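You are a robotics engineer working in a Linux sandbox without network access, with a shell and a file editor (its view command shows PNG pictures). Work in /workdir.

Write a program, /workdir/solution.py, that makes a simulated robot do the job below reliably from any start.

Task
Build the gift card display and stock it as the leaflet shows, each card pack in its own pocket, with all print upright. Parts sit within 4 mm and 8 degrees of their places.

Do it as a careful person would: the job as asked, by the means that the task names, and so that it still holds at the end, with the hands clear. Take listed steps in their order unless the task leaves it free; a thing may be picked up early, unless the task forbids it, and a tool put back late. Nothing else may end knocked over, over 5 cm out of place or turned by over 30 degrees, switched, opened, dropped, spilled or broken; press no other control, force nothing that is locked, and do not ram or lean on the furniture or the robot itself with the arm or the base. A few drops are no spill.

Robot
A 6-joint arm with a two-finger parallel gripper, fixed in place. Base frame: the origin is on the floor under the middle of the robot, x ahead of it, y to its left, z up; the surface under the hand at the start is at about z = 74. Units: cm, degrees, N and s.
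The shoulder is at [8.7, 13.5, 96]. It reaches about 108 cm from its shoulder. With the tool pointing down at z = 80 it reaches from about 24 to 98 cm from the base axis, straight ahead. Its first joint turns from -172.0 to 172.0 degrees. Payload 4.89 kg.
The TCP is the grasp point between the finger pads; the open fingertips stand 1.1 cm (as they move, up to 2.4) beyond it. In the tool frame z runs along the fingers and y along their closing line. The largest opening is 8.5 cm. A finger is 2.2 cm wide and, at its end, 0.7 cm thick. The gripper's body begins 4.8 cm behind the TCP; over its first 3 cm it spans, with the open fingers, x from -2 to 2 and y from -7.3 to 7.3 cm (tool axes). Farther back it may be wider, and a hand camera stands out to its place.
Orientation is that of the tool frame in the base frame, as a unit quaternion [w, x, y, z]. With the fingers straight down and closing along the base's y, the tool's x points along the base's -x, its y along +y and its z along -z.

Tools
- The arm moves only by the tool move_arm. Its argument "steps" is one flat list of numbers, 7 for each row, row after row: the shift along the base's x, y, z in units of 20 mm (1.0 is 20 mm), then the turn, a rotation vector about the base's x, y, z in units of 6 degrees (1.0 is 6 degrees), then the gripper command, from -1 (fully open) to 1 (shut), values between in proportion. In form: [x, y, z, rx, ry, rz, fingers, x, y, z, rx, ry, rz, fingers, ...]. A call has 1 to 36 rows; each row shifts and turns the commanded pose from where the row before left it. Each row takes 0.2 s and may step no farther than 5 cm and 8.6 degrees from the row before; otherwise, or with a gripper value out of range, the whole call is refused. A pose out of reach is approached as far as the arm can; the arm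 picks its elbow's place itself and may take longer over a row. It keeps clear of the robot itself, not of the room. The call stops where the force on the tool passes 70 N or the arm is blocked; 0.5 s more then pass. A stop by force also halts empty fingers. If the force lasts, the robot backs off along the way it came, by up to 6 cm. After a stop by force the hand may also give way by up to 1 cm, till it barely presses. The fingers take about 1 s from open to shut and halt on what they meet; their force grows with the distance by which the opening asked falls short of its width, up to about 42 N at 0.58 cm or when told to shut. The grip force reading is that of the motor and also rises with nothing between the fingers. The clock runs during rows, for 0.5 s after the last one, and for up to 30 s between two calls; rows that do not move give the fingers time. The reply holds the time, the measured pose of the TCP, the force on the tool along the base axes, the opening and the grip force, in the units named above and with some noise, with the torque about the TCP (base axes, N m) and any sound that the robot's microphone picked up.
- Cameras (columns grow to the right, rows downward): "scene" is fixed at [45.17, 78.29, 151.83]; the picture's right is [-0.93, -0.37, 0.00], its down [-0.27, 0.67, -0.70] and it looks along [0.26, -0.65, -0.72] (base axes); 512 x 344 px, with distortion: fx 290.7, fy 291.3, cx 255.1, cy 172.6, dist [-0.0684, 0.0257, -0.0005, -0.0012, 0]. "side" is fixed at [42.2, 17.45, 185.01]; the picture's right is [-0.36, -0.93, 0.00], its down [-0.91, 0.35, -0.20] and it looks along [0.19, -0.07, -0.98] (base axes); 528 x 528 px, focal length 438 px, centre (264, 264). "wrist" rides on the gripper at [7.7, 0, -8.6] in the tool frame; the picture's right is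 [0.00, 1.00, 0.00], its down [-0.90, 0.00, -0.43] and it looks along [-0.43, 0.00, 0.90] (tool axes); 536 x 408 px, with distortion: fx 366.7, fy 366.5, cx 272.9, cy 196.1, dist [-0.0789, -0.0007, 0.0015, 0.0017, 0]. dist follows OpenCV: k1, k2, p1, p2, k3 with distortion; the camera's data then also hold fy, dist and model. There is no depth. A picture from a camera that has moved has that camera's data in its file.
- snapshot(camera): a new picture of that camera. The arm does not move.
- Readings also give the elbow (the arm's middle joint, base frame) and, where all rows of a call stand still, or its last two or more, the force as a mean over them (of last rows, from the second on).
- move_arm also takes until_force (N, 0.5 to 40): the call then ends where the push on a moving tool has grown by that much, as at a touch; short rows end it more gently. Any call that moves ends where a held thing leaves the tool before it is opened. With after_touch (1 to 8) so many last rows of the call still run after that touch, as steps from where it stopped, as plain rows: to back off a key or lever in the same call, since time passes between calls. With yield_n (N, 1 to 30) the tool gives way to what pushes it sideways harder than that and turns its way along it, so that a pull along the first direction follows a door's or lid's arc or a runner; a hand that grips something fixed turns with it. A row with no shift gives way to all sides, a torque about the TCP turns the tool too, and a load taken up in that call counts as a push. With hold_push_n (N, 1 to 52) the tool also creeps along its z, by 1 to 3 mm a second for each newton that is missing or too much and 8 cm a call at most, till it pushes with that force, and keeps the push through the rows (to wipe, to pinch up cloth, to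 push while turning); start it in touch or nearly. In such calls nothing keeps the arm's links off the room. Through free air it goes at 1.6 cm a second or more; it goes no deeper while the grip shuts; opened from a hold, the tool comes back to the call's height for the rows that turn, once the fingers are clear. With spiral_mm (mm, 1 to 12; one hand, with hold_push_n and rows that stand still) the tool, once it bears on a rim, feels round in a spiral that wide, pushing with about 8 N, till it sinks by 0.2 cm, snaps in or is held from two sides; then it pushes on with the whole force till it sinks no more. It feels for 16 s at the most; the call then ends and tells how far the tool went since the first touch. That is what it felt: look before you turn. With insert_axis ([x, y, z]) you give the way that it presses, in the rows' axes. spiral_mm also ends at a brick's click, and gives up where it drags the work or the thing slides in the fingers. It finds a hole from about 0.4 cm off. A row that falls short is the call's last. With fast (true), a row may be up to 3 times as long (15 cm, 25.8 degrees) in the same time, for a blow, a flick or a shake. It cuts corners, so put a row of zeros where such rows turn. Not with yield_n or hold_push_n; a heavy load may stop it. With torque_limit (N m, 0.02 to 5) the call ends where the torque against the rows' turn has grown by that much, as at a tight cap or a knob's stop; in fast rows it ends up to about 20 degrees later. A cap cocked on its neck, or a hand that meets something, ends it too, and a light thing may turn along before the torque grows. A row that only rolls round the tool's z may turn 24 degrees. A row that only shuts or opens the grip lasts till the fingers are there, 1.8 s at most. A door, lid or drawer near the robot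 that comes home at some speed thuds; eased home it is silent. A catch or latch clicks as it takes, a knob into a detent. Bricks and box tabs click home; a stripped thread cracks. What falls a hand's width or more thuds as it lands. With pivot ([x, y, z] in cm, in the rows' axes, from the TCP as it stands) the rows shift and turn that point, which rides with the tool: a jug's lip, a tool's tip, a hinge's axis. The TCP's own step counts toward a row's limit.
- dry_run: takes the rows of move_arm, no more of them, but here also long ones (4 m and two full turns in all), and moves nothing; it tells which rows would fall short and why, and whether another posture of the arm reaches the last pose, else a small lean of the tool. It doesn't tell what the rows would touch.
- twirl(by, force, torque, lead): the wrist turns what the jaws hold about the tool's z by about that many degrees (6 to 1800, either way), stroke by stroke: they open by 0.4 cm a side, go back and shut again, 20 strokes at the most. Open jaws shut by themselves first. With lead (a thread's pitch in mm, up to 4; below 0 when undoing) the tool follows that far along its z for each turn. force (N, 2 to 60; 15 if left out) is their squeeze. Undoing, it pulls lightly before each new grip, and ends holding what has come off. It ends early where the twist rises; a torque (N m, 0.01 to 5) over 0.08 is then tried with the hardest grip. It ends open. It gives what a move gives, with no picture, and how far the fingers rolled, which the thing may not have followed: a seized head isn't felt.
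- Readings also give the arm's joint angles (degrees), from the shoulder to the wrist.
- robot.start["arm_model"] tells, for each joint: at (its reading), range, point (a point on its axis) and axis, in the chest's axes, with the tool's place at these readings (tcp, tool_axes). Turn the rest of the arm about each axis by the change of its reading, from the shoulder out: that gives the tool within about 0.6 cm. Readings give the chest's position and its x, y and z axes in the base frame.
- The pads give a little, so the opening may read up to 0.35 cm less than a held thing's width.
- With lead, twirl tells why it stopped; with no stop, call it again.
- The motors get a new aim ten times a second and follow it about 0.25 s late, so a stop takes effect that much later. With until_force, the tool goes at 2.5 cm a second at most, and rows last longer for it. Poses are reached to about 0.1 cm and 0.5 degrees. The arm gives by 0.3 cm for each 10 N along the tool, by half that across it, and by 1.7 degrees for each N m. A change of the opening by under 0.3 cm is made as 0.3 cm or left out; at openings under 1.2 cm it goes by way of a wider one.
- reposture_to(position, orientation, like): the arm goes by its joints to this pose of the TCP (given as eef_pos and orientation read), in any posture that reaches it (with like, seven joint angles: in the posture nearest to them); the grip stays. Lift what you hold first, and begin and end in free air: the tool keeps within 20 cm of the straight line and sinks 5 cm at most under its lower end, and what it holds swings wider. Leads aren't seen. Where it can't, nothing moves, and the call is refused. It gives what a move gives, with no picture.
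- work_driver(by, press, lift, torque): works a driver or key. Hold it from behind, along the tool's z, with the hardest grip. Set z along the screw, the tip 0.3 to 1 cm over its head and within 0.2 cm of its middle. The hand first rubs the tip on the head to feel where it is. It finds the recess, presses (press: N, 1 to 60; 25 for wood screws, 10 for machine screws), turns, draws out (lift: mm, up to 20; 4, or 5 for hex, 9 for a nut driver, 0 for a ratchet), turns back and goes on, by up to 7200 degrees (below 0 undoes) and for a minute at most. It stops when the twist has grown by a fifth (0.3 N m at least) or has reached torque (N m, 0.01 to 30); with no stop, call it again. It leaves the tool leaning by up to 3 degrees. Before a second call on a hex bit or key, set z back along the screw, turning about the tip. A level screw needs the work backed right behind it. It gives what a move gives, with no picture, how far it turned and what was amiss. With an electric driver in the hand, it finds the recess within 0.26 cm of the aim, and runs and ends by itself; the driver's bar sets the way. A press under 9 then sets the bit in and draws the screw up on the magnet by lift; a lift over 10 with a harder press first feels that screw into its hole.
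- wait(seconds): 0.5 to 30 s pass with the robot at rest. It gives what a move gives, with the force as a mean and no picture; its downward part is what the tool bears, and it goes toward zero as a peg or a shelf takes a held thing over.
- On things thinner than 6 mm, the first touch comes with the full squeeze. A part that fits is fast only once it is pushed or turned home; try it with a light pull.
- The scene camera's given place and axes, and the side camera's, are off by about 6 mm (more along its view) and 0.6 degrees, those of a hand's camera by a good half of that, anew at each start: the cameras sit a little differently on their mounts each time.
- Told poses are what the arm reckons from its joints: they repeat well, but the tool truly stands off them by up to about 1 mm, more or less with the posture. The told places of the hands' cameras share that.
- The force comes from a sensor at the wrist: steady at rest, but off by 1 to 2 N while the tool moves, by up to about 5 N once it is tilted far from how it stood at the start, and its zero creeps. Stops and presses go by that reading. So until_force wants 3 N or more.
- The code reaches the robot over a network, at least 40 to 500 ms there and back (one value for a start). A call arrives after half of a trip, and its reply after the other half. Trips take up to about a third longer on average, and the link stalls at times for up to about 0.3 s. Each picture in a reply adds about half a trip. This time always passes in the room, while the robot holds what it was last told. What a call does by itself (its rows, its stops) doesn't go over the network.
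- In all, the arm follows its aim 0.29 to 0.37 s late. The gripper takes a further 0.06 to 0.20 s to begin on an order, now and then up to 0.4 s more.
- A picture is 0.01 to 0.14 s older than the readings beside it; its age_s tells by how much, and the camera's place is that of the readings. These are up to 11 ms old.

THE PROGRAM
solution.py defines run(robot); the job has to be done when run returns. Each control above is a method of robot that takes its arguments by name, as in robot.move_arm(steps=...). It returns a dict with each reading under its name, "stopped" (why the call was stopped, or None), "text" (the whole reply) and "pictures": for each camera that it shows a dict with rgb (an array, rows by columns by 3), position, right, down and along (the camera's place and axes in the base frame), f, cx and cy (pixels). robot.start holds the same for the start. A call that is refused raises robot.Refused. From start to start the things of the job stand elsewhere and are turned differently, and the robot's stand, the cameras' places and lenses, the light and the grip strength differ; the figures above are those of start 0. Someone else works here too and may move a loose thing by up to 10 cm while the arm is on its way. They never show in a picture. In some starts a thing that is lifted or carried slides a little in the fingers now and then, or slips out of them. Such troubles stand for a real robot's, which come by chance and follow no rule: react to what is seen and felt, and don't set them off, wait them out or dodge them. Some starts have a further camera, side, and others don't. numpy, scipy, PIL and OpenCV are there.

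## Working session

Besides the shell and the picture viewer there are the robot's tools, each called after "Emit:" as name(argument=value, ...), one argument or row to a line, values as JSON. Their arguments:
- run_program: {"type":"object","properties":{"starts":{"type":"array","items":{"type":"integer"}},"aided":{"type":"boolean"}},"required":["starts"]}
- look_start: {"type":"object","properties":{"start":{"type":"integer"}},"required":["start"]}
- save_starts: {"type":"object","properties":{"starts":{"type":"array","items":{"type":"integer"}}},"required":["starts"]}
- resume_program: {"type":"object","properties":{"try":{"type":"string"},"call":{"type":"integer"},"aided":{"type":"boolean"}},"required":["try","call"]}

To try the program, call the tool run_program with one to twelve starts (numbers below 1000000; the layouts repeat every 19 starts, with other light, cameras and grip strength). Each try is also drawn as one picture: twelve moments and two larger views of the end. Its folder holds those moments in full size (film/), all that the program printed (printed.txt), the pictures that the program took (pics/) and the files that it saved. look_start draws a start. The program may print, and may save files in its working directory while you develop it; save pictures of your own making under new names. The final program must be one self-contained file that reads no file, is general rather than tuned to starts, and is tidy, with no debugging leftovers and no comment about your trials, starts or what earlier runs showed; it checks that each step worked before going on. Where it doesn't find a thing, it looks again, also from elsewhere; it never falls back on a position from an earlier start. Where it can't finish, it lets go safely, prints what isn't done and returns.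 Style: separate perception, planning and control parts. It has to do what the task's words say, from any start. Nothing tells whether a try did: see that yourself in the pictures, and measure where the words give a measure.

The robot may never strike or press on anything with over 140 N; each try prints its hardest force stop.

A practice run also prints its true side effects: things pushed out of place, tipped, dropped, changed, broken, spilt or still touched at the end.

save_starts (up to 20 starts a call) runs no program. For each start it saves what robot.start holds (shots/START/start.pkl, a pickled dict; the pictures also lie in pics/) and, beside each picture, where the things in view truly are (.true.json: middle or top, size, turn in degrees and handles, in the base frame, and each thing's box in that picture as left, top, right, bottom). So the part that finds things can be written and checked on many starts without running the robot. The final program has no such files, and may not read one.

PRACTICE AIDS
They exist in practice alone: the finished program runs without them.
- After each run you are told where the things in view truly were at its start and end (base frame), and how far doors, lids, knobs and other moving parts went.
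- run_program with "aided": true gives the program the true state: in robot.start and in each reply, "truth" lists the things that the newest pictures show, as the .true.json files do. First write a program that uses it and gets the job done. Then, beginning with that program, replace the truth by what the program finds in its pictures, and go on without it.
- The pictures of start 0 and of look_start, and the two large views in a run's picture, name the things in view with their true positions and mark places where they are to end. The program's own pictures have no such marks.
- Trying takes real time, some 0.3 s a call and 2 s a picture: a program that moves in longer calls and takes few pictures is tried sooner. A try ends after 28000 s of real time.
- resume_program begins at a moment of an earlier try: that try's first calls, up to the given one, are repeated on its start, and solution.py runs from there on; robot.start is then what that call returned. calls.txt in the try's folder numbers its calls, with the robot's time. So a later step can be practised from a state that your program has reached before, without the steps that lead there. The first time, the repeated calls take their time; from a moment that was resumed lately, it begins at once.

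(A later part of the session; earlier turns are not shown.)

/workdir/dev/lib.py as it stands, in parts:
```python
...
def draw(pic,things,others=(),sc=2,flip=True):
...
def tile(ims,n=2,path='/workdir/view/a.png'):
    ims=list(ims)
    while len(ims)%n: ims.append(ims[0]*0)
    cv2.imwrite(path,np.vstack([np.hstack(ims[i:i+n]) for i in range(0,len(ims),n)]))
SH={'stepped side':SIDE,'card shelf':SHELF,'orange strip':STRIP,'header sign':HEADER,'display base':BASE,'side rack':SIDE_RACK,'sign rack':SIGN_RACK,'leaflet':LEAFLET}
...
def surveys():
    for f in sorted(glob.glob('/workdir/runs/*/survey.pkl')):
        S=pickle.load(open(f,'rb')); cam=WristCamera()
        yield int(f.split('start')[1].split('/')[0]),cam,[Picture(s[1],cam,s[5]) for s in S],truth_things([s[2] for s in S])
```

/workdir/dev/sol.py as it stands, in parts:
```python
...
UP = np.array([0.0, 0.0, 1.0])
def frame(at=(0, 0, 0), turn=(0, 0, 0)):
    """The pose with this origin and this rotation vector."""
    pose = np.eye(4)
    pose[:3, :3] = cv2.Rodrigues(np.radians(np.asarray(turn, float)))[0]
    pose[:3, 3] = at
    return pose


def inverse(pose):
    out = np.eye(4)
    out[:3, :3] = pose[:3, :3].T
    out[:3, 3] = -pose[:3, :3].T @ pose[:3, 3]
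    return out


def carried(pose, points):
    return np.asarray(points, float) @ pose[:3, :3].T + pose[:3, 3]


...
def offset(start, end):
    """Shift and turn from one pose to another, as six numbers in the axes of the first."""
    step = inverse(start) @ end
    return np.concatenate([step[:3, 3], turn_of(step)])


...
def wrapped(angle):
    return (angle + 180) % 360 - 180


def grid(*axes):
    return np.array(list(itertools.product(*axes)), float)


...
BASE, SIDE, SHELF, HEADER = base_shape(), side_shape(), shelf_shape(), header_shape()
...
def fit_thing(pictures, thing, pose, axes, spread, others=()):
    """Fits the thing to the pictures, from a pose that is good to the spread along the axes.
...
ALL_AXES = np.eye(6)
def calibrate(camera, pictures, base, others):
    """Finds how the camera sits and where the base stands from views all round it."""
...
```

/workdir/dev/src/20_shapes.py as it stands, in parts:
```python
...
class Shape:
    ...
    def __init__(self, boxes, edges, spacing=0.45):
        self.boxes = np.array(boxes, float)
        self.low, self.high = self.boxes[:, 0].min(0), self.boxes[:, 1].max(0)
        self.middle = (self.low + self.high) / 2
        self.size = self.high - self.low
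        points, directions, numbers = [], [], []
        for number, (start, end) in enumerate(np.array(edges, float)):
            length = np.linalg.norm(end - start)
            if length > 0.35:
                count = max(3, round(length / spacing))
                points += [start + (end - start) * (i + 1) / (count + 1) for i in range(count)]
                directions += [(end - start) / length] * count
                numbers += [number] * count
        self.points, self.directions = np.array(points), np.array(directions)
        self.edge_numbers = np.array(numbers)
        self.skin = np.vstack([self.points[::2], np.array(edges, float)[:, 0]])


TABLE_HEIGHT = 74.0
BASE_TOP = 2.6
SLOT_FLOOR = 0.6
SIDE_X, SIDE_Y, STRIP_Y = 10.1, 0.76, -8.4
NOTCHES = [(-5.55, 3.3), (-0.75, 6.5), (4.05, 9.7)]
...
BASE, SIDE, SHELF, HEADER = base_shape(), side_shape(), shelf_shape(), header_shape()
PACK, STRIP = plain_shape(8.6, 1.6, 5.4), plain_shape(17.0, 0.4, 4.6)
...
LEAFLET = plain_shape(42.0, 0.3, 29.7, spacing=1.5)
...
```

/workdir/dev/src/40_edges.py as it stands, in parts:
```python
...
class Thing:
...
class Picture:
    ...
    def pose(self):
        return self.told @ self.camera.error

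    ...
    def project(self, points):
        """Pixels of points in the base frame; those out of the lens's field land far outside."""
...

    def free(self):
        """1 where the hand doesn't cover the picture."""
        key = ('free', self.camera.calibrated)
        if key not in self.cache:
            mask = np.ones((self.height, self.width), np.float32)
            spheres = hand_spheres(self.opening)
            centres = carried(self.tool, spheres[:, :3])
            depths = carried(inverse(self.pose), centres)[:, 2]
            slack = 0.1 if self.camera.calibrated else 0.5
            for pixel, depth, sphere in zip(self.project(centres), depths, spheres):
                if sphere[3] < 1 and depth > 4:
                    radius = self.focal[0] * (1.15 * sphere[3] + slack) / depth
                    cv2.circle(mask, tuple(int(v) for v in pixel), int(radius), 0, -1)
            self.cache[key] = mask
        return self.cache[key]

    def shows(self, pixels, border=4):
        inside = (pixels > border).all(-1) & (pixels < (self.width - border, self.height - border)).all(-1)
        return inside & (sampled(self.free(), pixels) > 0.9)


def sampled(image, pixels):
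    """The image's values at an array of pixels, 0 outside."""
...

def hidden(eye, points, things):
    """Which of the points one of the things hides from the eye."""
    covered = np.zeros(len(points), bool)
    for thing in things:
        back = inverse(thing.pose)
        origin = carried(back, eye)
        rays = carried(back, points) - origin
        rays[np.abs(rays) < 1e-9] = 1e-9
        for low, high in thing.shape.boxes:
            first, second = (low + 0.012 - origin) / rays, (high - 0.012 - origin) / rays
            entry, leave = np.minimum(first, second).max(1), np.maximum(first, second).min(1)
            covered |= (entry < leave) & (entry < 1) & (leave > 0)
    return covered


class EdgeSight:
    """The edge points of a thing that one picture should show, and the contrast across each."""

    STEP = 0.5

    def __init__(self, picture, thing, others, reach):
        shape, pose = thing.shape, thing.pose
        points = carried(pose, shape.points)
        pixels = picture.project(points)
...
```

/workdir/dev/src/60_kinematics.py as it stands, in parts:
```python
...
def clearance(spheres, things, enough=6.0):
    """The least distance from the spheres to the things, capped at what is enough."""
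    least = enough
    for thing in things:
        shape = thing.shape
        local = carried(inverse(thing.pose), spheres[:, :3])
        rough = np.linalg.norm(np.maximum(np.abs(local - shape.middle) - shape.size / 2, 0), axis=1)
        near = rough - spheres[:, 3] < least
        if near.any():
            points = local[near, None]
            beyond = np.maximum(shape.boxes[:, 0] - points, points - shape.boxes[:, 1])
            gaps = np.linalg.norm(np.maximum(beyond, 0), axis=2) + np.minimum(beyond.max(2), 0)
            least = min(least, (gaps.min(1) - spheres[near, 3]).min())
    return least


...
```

```bash
cd /workdir/dev && python3 - <<'E'
p='src/40_edges.py'; s=open(p).read()
old=s[s.index('def hidden(eye'):s.index('class EdgeSight')]
new='''def entries(eye, points, thing):
    """At what share of the way from the eye to each point the thing is met; inf if it is missed."""
    back = inverse(thing.pose)
    origin = carried(back, eye)
    rays = carried(back, points) - origin
    rays[np.abs(rays) < 1e-9] = 1e-9

    def met(low, high, ways):
        first, second = (low + 0.012 - origin) / ways, (high - 0.012 - origin) / ways
        entry, leave = np.minimum(first, second).max(1), np.maximum(first, second).min(1)
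        return np.where((entry < leave) & (leave > 0), entry, np.inf)

    shares = met(thing.shape.low, thing.shape.high, rays)
    near = np.isfinite(shares)
    if near.any() and len(thing.shape.boxes) > 1:
        shares[near] = np.min([met(low, high, rays[near]) for low, high in thing.shape.boxes], axis=0)
    return shares


def hidden(eye, points, things):
    """Which of the points one of the things hides from the eye."""
    covered = np.zeros(len(points), bool)
    for thing in things:
        covered |= entries(eye, points, thing) < 1
    return covered


'''
s=s.replace(old,new)
s=s.replace('''    def free(self):
''','''    def rays(self, pixels):
        """The points that lie 1 cm deep along the pixels' lines of sight."""
        lens = np.array([[self.focal[0], 0, self.centre[0]], [0, self.focal[1], self.centre[1]], [0, 0, 1]])
        flat = cv2.undistortPoints(pixels[:, None].astype(float), lens, np.array(self.distortion, float))[:, 0]
        return carried(self.pose, np.column_stack([flat, np.ones(len(flat))]))

    def free(self):
''')
open(p,'w').write(s)
p='src/20_shapes.py'; s=open(p).read()
s=s.replace('''        self.skin = np.vstack([self.points[::2], np.array(edges, float)[:, 0]])
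''','''        self.skin = np.vstack([self.points[::2], np.array(edges, float)[:, 0]])

    def gaps(self, points):
        """The distance of each point from the part, below zero inside it."""
        beyond = np.maximum(self.boxes[:, 0] - points[:, None], points[:, None] - self.boxes[:, 1])
        return (np.linalg.norm(np.maximum(beyond, 0), axis=2) + np.minimum(beyond.max(2), 0)).min(1)
''')
open(p,'w').write(s)
p='src/60_kinematics.py'; s=open(p).read()
old=s[s.index('            points = local[near, None]'):s.index('    return least')]
s=s.replace(old,'            least = min(least, (shape.gaps(local[near]) - spheres[near, 3]).min())\n')
open(p,'w').write(s)
E
cat > src/50_finder.py <<'E'
# ======================================================================================
# Perception: finding things by their colour
# ======================================================================================

HUES = {'red': (2, 9), 'coral': (13, 8), 'orange': (21, 9), 'yellow': (38, 11), 'green': (133, 30),
        'blue': (224, 20), 'purple': (271, 22), 'pink': (334, 16)}
TABLE_AREA = ((16.0, 122.0), (-76.0, 70.0))


def balanced(picture):
    """Hue, saturation and value of the picture, with the grey table as the unit of colour."""
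    if 'balanced' not in picture.cache:
        pixels = picture.project(grid(np.arange(30, 100, 1.0), np.arange(-60, 55, 1.0), [TABLE_HEIGHT]))
        colours = sampled(picture.rgb, pixels[picture.shows(pixels)])
        greys = colours[colours.min(1) > 0.72 * colours.max(1)]
        if len(greys) < 50:
            greys = picture.rgb[picture.free() > 0]
        dull = greys[greys.sum(1) <= np.percentile(greys.sum(1), 85)]
        picture.cache['balanced'] = cv2.cvtColor(picture.rgb / np.median(dull, axis=0), cv2.COLOR_RGB2HSV)
    return picture.cache['balanced']


def likeness(picture, colour):
    """How much each pixel looks like the colour, from 0 to 1."""
    if colour not in picture.cache:
        hue, saturation, value = np.moveaxis(balanced(picture), 2, 0)
        if colour == 'white':
            image = np.clip((value - 1.15) / 0.4, 0, 1) * np.clip((0.3 - saturation) / 0.1, 0, 1)
            size = 2 * int(1.3 * picture.focal[0] / max(picture.pose[2, 3] - TABLE_HEIGHT, 12)) + 1
            image = cv2.morphologyEx(image, cv2.MORPH_CLOSE, cv2.getStructuringElement(cv2.MORPH_ELLIPSE, (size, size)))
        else:
            middle, width = HUES[colour]
            image = np.exp(-(wrapped(hue - middle) / width) ** 4) * np.clip((saturation - 0.15) / 0.15, 0, 1)
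            image = cv2.morphologyEx(image * (value > 0.2), cv2.MORPH_CLOSE, np.ones((5, 5)))
        picture.cache[colour] = image.astype(np.float32)
    return picture.cache[colour]


def blind_depths(picture, colour, known):
    """For each pixel, the depth behind which the known things leave nothing to learn of the colour."""
    small = (picture.height // 4, picture.width // 4)
    points = picture.rays(grid(np.arange(small[0]), np.arange(small[1]))[:, ::-1] * 4 + 1.5)
    depths = np.full(len(points), 1e3, np.float32)
    for thing in known:
        met = entries(picture.pose[:3, 3], points, thing)
        alike = thing.colour == colour or thing.shape is LEAFLET
        depths = np.minimum(depths, np.where(alike & np.isfinite(met), 0, met + 1).astype(np.float32))
    depths = cv2.erode(depths.reshape(small), np.ones((3, 3)))
    return cv2.resize(depths, (picture.width, picture.height), interpolation=cv2.INTER_NEAREST) * picture.free()


@lru_cache(maxsize=None)
def probes(shape, tilt):
    """A resting pose over the table's origin, and by height, spots in the shape and just round it."""
    rest = frame(turn=tilt)
    corners = carried(rest, shape.skin)
    low, high = corners.min(0), corners.max(0)
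    rest[:3, 3] = -(low[0] + high[0]) / 2, -(low[1] + high[1]) / 2, -low[2]
    top, reach = high[2] - low[2], (high - low)[:2] / 2 + 1.6
    spots = grid(*(np.arange(-extent // 0.25, extent // 0.25 + 1) * 0.25 for extent in reach))
    random, levels = np.random.default_rng(0), []
    for height in np.linspace(top - 0.2, 0.3, 1 if shape is SHELF or top < 2 else 4):
        gaps = shape.gaps(carried(inverse(rest), np.column_stack([spots, np.full(len(spots), height)])))
        inside, around = spots[gaps < 0.16], spots[(gaps > 0.7) & (gaps < 1.5)]
        levels.append((height, *(random.permutation(part)[:90] for part in (inside, around))))
    return rest, levels


class Scan:
    """How likely one colour is at each spot over the table, by what all the pictures show there."""

    CELL = 0.5

    def __init__(self, pictures, colour, known, area=TABLE_AREA):
        self.xs, self.ys = (np.arange(low, high, self.CELL) for low, high in area)
        self.views = [(picture, likeness(picture, colour), blind_depths(picture, colour, known))
                      for picture in pictures]
        self.layers = {}

    def layer(self, height):
        height = round(height, 1)
        if height not in self.layers:
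            points = np.stack(np.broadcast_arrays(self.xs[:, None], self.ys, height), -1)
            total, count = 0.05, 0.25
            for picture, image, blind in self.views:
                pixels = picture.project(points)
                seen = sampled(blind, pixels) > np.maximum((points - picture.pose[:3, 3]) @ picture.pose[:3, 2], 1)
                total, count = total + seen * sampled(image, pixels), count + seen
            self.layers[height] = (total / count).astype(np.float32)
        return self.layers[height]

    def guesses(self, shape, tilt=(0, 0, 0), raised=0.0, count=3):
        """The best (score, pose) pairs for the shape, resting with this tilt and turned in any way."""
        rest, levels = probes(shape, tilt)
        floor, margin = TABLE_HEIGHT + raised, 60
        layers = [np.pad(self.layer(floor + height), margin) for height, _, _ in levels]
        stride = layers[0].shape[1]
        likely = cv2.dilate(layers[len(layers) // 2], np.ones((5, 5))) > 0.4
        likely[:margin], likely[-margin:], likely[:, :margin], likely[:, -margin:] = False, False, False, False
        cells = np.flatnonzero(likely)
        cells = cells[::1 + len(cells) // 5000]
        yaws = np.arange(-180, 180, 5)
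        scores = np.zeros((len(yaws), len(cells)), np.float32)
        for row, yaw in enumerate(yaws):
            turn = frame(turn=yaw * UP)[:2, :2]
            for layer, (_, inside, around) in zip(layers, levels):
                for spots, weight in ((inside, 1.0), (around, -0.6)):
                    steps = np.rint(spots @ turn.T / self.CELL).astype(int) @ (stride, 1)
                    scores[row] += weight * layer.ravel()[cells[:, None] + steps].mean(1) / len(levels)
        places = np.column_stack([self.xs[cells // stride - margin], self.ys[cells % stride - margin]])
        found = []
        while len(found) < count and scores.size and scores.max() > 0.12:
            row, cell = np.unravel_index(scores.argmax(), scores.shape)
            found.append((float(scores[row, cell]), frame((*places[cell], floor), yaws[row] * UP) @ rest))
            turned = np.abs(wrapped(yaws - yaws[row]))
            alike = (np.minimum(turned, 180 - turned) if shape is not SIDE else turned) < 25
            scores[np.ix_(alike, np.linalg.norm(places - places[cell], axis=1) < 2.5)] = 0
        return found


E
cat > t5.py <<'E'
from lib import *
import time
CO={'stepped side':'yellow','card shelf':'white','orange strip':'coral','header sign':'blue','display base':'blue','leaflet':'white'}
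def err(pose,T,name,shape):
    best=None
    for t in T:
        if t.name!=name: continue
        o=offset(t.pose,pose)
        if shape is not SIDE and abs(o[5])>90: o=offset(t.pose,pose@frame(turn=(0,0,180)))
        if best is None or np.linalg.norm(o[:3])<np.linalg.norm(best[:3]): best=o
    return best
for n,cam,P,T in surveys():
    if len(sys.argv)>1 and str(n) not in sys.argv[1:]: continue
    t0=time.time(); known=[]; line=f'{n}: '
    for name in ['leaflet','display base','header sign','stepped side','stepped side','orange strip']+['card shelf']*3+[c+' card pack' for c in 'red orange green blue purple pink'.split()]:
        shape=SH.get(name,PACK); col=CO.get(name,name.split()[0])
        g=Scan(P[:9],col,known).guesses(shape,(-27,0,0) if shape is LEAFLET else (0,0,0),0.5 if shape in(SIDE,HEADER,STRIP) else 0)
        if not g: line+=f'[{name} NONE] '; continue
        e=err(g[0][1],T,name,shape); known.append(Thing(name,shape,col,g[0][1]))
        bad=e is not None and (np.abs(e[:2]).max()>1.3 or abs(e[5])>7)
        line+=f'{g[0][0]:.2f}'+(f'[{name} {e[[0,1,5]].round(1)}]' if bad else '')+' '
    print(line,round(time.time()-t0,1),flush=True)
E
python3 t5.py
```

```text
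20: 0.36[leaflet [-0.7 20.1 -1. ]] 0.81 0.35[header sign [-0.9  1.7  3. ]] 0.56 0.52 0.51 0.76 0.72 0.70 0.65 0.70 0.73 0.64 0.66 0.67  9.2
21: 0.32[leaflet [-1.5  9.8 13.5]] 0.82 0.33[header sign [-4.3  2.6 -4. ]] 0.57[stepped side [  0.5   0.9 -10. ]] 0.43[stepped side [   8.3    1.7 -115. ]] 0.51 0.79 0.69 0.58 0.67 0.66 0.68 0.80 0.72 0.75  8.9
22: 0.40[leaflet [0.2 6.  1. ]] 0.85 0.36 0.62 0.61 0.64 0.81 0.74 0.68 0.67 0.80 0.80 0.75 0.72 0.79  9.4
23: 0.34[leaflet [  1.3  10.9 -14.5]] 0.82 0.37[header sign [-1.4  2.4  1. ]] 0.63[stepped side [  11.6   -2.1 -146. ]] 0.48[stepped side [ -3.3  -0.6 -81. ]] 0.49 0.79 0.79 0.73 0.76 0.77 0.73 0.75 0.73 0.68  8.2
24: 0.36[leaflet [-0.8  4.7  2.1]] 0.85 0.35 0.65 0.63 0.70 0.82 0.79 0.76 0.77 0.74 0.80 0.79 0.73 0.79  8.9
25: 0.37[leaflet [  2.3  13.8 -25.9]] 0.86 0.37[header sign [-35.5  24.6 -57. ]] 0.61 0.60[stepped side [-0.4  0.5 -7. ]] 0.60 0.82 0.82 0.86 0.73 0.77 0.67 0.80 0.76 0.77  9.7
26: 0.36[leaflet [ 0.6 18.3 -3.1]] 0.87 0.37 0.60 0.61 0.64 0.83 0.80 0.77 0.74 0.72 0.69 0.80 0.72 0.76  9.0
27: 0.39[leaflet [ 0.4 -2.3  1.8]] 0.83 0.39 0.59 0.58 0.60 0.78 0.76 0.76 0.70 0.71 0.73 0.77 0.74 0.78  8.6
28: 0.37[leaflet [-0.8 10.7  2.1]] 0.83 0.39 0.56 0.46[stepped side [  0.   -0.4 -24. ]] 0.58 0.85 0.82 0.78 0.80 0.68 0.67 0.76 0.69 0.77  8.9
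29: 0.35[leaflet [  2.2  15.  -19.7]] 0.86 0.33 0.62 0.58 0.61 0.74 0.70 0.72 0.77 0.76 0.77 0.78 0.75 0.78  8.8
30: 0.36[leaflet [ 1.1 12.5 -6.2]] 0.84 0.37 0.60 0.59 0.64 0.77 0.74 0.73 0.79 0.70 0.77 0.76 0.77 0.80  8.4
31: 0.38[leaflet [-0.2 10.2 -4.2]] 0.83 0.37 0.57 0.57[stepped side [   8.9   -1.5 -116. ]] 0.54 0.82 0.82 0.80 0.81 0.76 0.76 0.75 0.69 0.78  8.2
32: 0.36[leaflet [-0.7 10.7 -0. ]] 0.85 0.37 0.59 0.52[stepped side [   8.7   -2.2 -121. ]] 0.56 0.80 0.80 0.78 0.78 0.61[orange card pack [ 0.4  0.2 -9. ]] 0.69 0.77 0.79 0.74  8.6
33: 0.36[leaflet [ 0.3 13.  -5.2]] 0.83 0.37 0.62 0.61 0.54 0.79 0.78 0.68 0.78 0.76 0.77 0.79 0.76 0.78  8.8
34: 0.33[leaflet [-3.9  6.6 18.7]] 0.84 0.38 0.60 0.59 0.60 0.83 0.80 0.73 0.77 0.75 0.73 0.78 0.80 0.70  8.5
35: 0.36[leaflet [  1.4  11.3 -12.5]] 0.86 0.40 0.59 0.55 0.54 0.84 0.82 0.77 0.81 0.70 0.78 0.76 0.76 0.79  8.0
```

```bash
cd /workdir/dev && cat > t6.py <<'E'
from lib import *
import time
ims=[]
for n,cam,P,T in surveys():
    if n not in (22,24,25,29): continue
    L=[t for t in T if t.shape is LEAFLET][0]; b=[t for t in T if t.shape is BASE][0]
    base=Thing('b',BASE,'blue',b.pose.copy())
    t0=time.time(); print(calibrate(cam,P,base,[t for t in T if t is not b]),offset(np.eye(4),cam.error),offset(b.pose,base.pose),time.time()-t0)
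    f=fit_thing(P[:9],L,L.pose,ALL_AXES,(1,1,1,1,.3,2)); print(offset(L.pose,f.pose),f.support)
    g=np.stack(np.broadcast_arrays(np.arange(-23,23,.05)[None],-0.15,np.arange(31,-2,-.05)[:,None]),-1)
    ims.append(sampled(P[4].rgb,P[4].project(carried(f.pose,g)))[...,::-1].astype(np.uint8).copy())
tile(ims,2)
import json
print([t for t in json.load(open('/workdir/shots/3/pics/000_side.true.json'))['things'] if t['name']=='leaflet'],[t for t in json.load(open('/workdir/shots/3/pics/000_scene.true.json'))['things'] if t['name']=='leaflet'])
E
python3 t6.py
```

```text
True [ 0.063  0.004  0.171 -0.238  0.261 -0.043] [-0.014  0.038  0.064  0.004 -0.003 -0.016] 1.0918488502502441
[-0.039 -1.196 -0.499  0.037  0.062 -0.893] 0.655703623063213
True [ 0.156  0.073  0.159 -0.136 -0.1    0.043] [-0.014 -0.178  0.168 -0.033 -0.009  0.023] 1.0634973049163818
[ 0.222 -1.175 -0.655 -0.539 -0.119 -0.19 ] 0.4314417115437733
True [-0.196  0.101 -0.598  0.091  0.314  0.087] [ 0.158  0.06   0.032  0.014  0.019 -0.149] 1.1542901992797852
[ 0.162 -1.419 -0.453 -0.738  0.072  1.9  ] 0.6544807178768145
True [ 0.076 -0.121 -0.357 -0.259  0.229  0.185] [-0.008 -0.079  0.025 -0.015 -0.004  0.024] 1.0889410972595215
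[ 0.048 -1.57  -0.58   0.012 -0.306 -0.537] 0.7349327478031583
[] []
```

View /workdir/view/a.png

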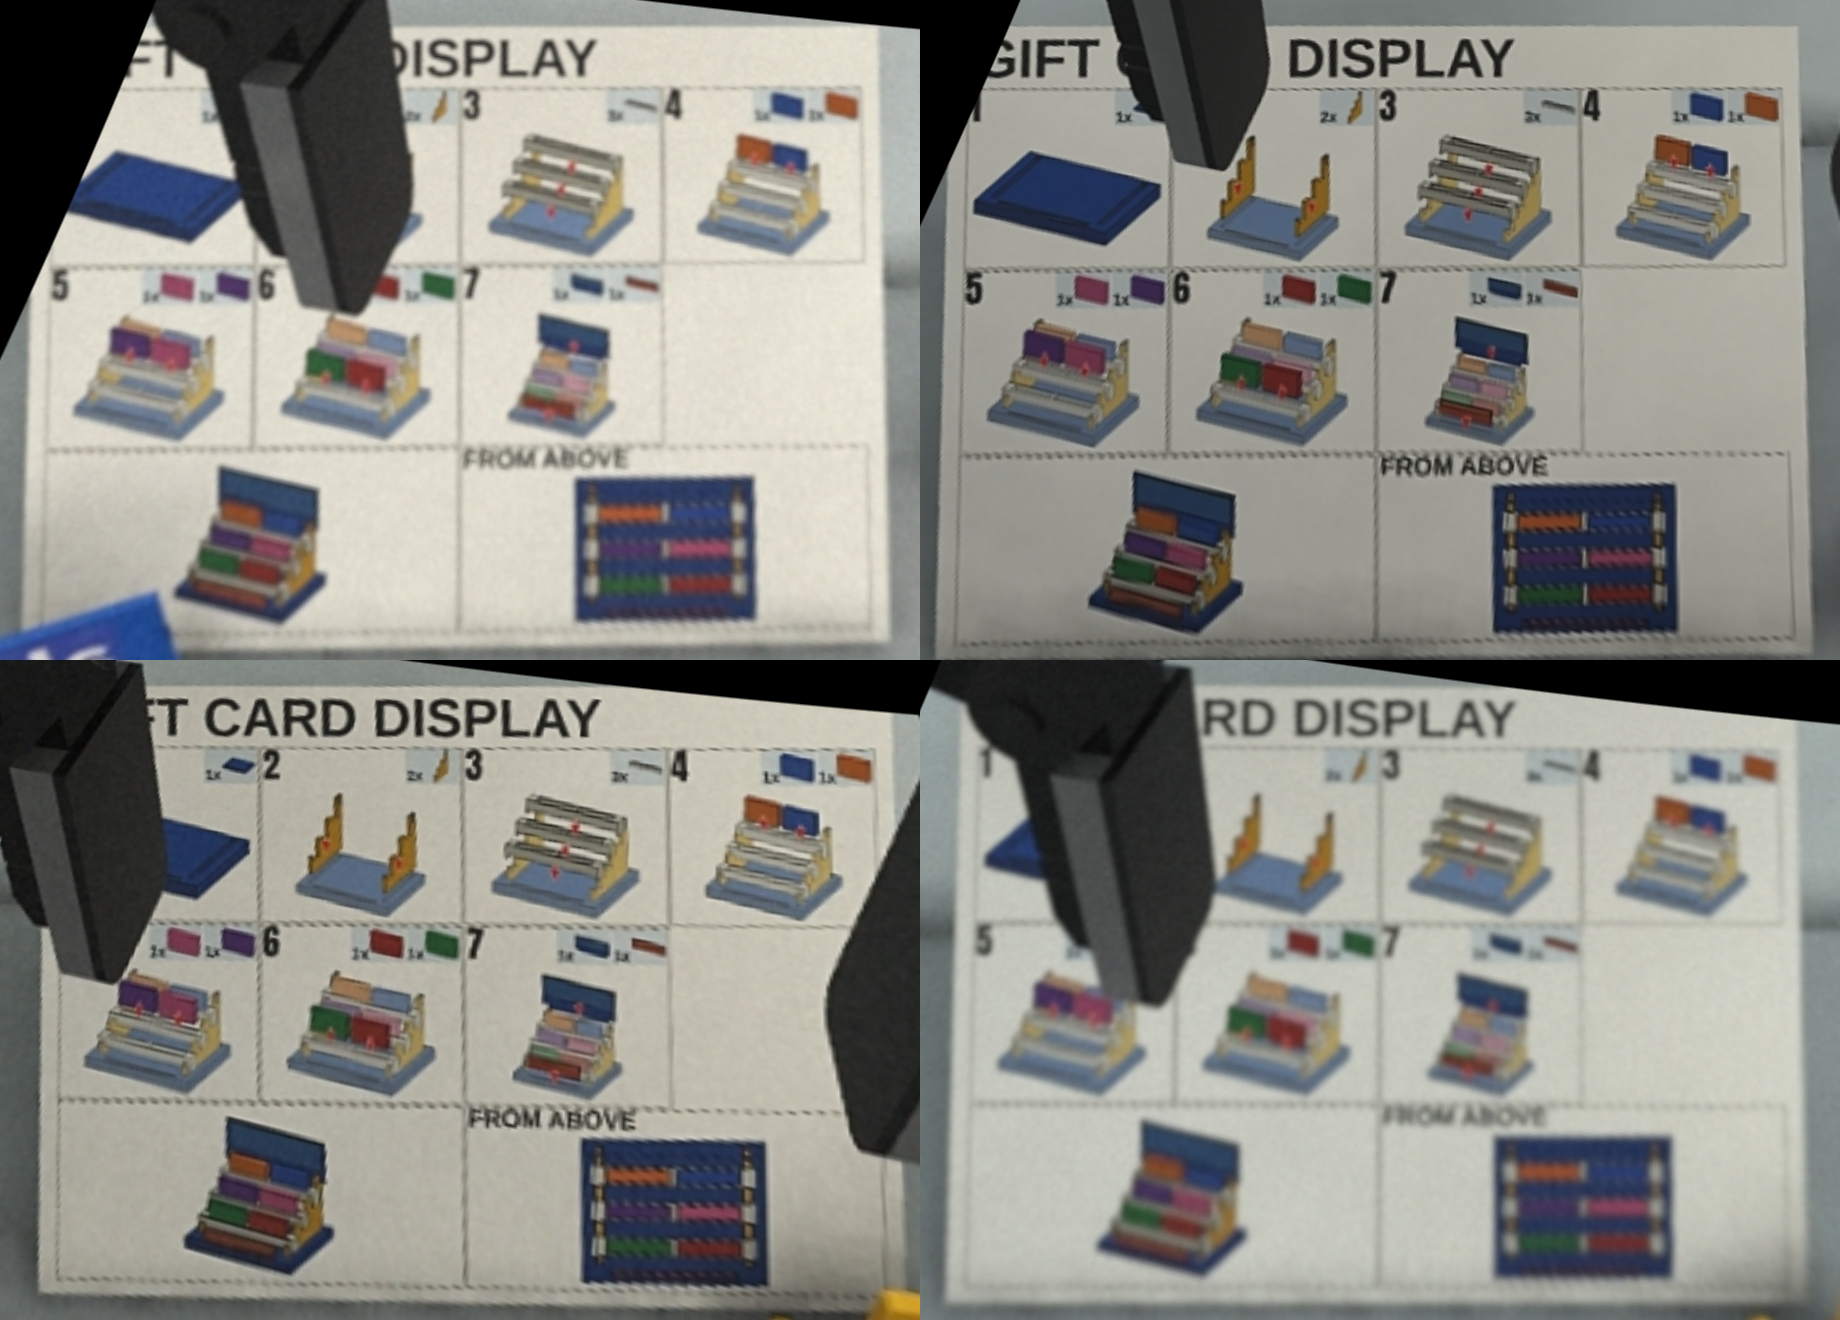

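```bash
cd /workdir/dev && cat > t6.py <<'E'
from lib import *
import time
ims=[]
for n,cam,P,T in surveys():
    if n not in (22,24,25,29): continue
    L=[t for t in T if t.shape is LEAFLET][0]; b=[t for t in T if t.shape is BASE][0]
    base=Thing('b',BASE,'blue',b.pose.copy())
    calibrate(cam,P,base,[t for t in T if t is not b])
    pose=L.pose
    for k in range(3):
        f=fit_thing(P,L,pose,ALL_AXES,(1,2,1,6,.3,2),T); pose=f.pose
    print(offset(L.pose,f.pose),f.support,f.pose[:3,3]); L.pose=f.pose
    g=np.stack(np.broadcast_arrays(np.arange(-23,23,.05)[None],-0.15,np.arange(31,-2,-.05)[:,None]),-1)
    if n in(24,25):
        ims.append(sampled(P[4].rgb,P[4].project(carried(f.pose,g)))[...,::-1].astype(np.uint8).copy())
        ims.append(cv2.resize(draw(P[2 if n==24 else 5],[L],T),ims[0].shape[1::-1]))
tile(ims,2)
S=pickle.load(open('/workdir/runs/006_start24/survey.pkl','rb'))
print([t for s in S for t in s[2] if t['name']=='leaflet'][0])
E
python3 t6.py
```

```text
[-0.041 -2.682 -0.769 -2.918  0.014 -0.112] 0.8439071251975572 [84.221 -2.594 74.601]
[ 0.059 -3.086 -0.594 -4.189 -0.072  0.276] 0.9003328404126961 [74.443 -6.619 74.941]
[ 0.184 -2.576 -0.812 -2.621  0.061 -0.08 ] 0.8544583553056342 [ 84.494 -15.184  74.514]
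[-0.113 -2.653 -1.001 -2.656  0.07   0.026] 0.8464154227411582 [86.243 -8.62  74.381]
{'name': 'leaflet', 'centre': [84.2, -6.9, 87.3], 'size': [42.0, 19.3, 26.5], 'yaw': -92.0, 'tilt': 0, 'foot_top_z': [74.0, 100.5]}
```

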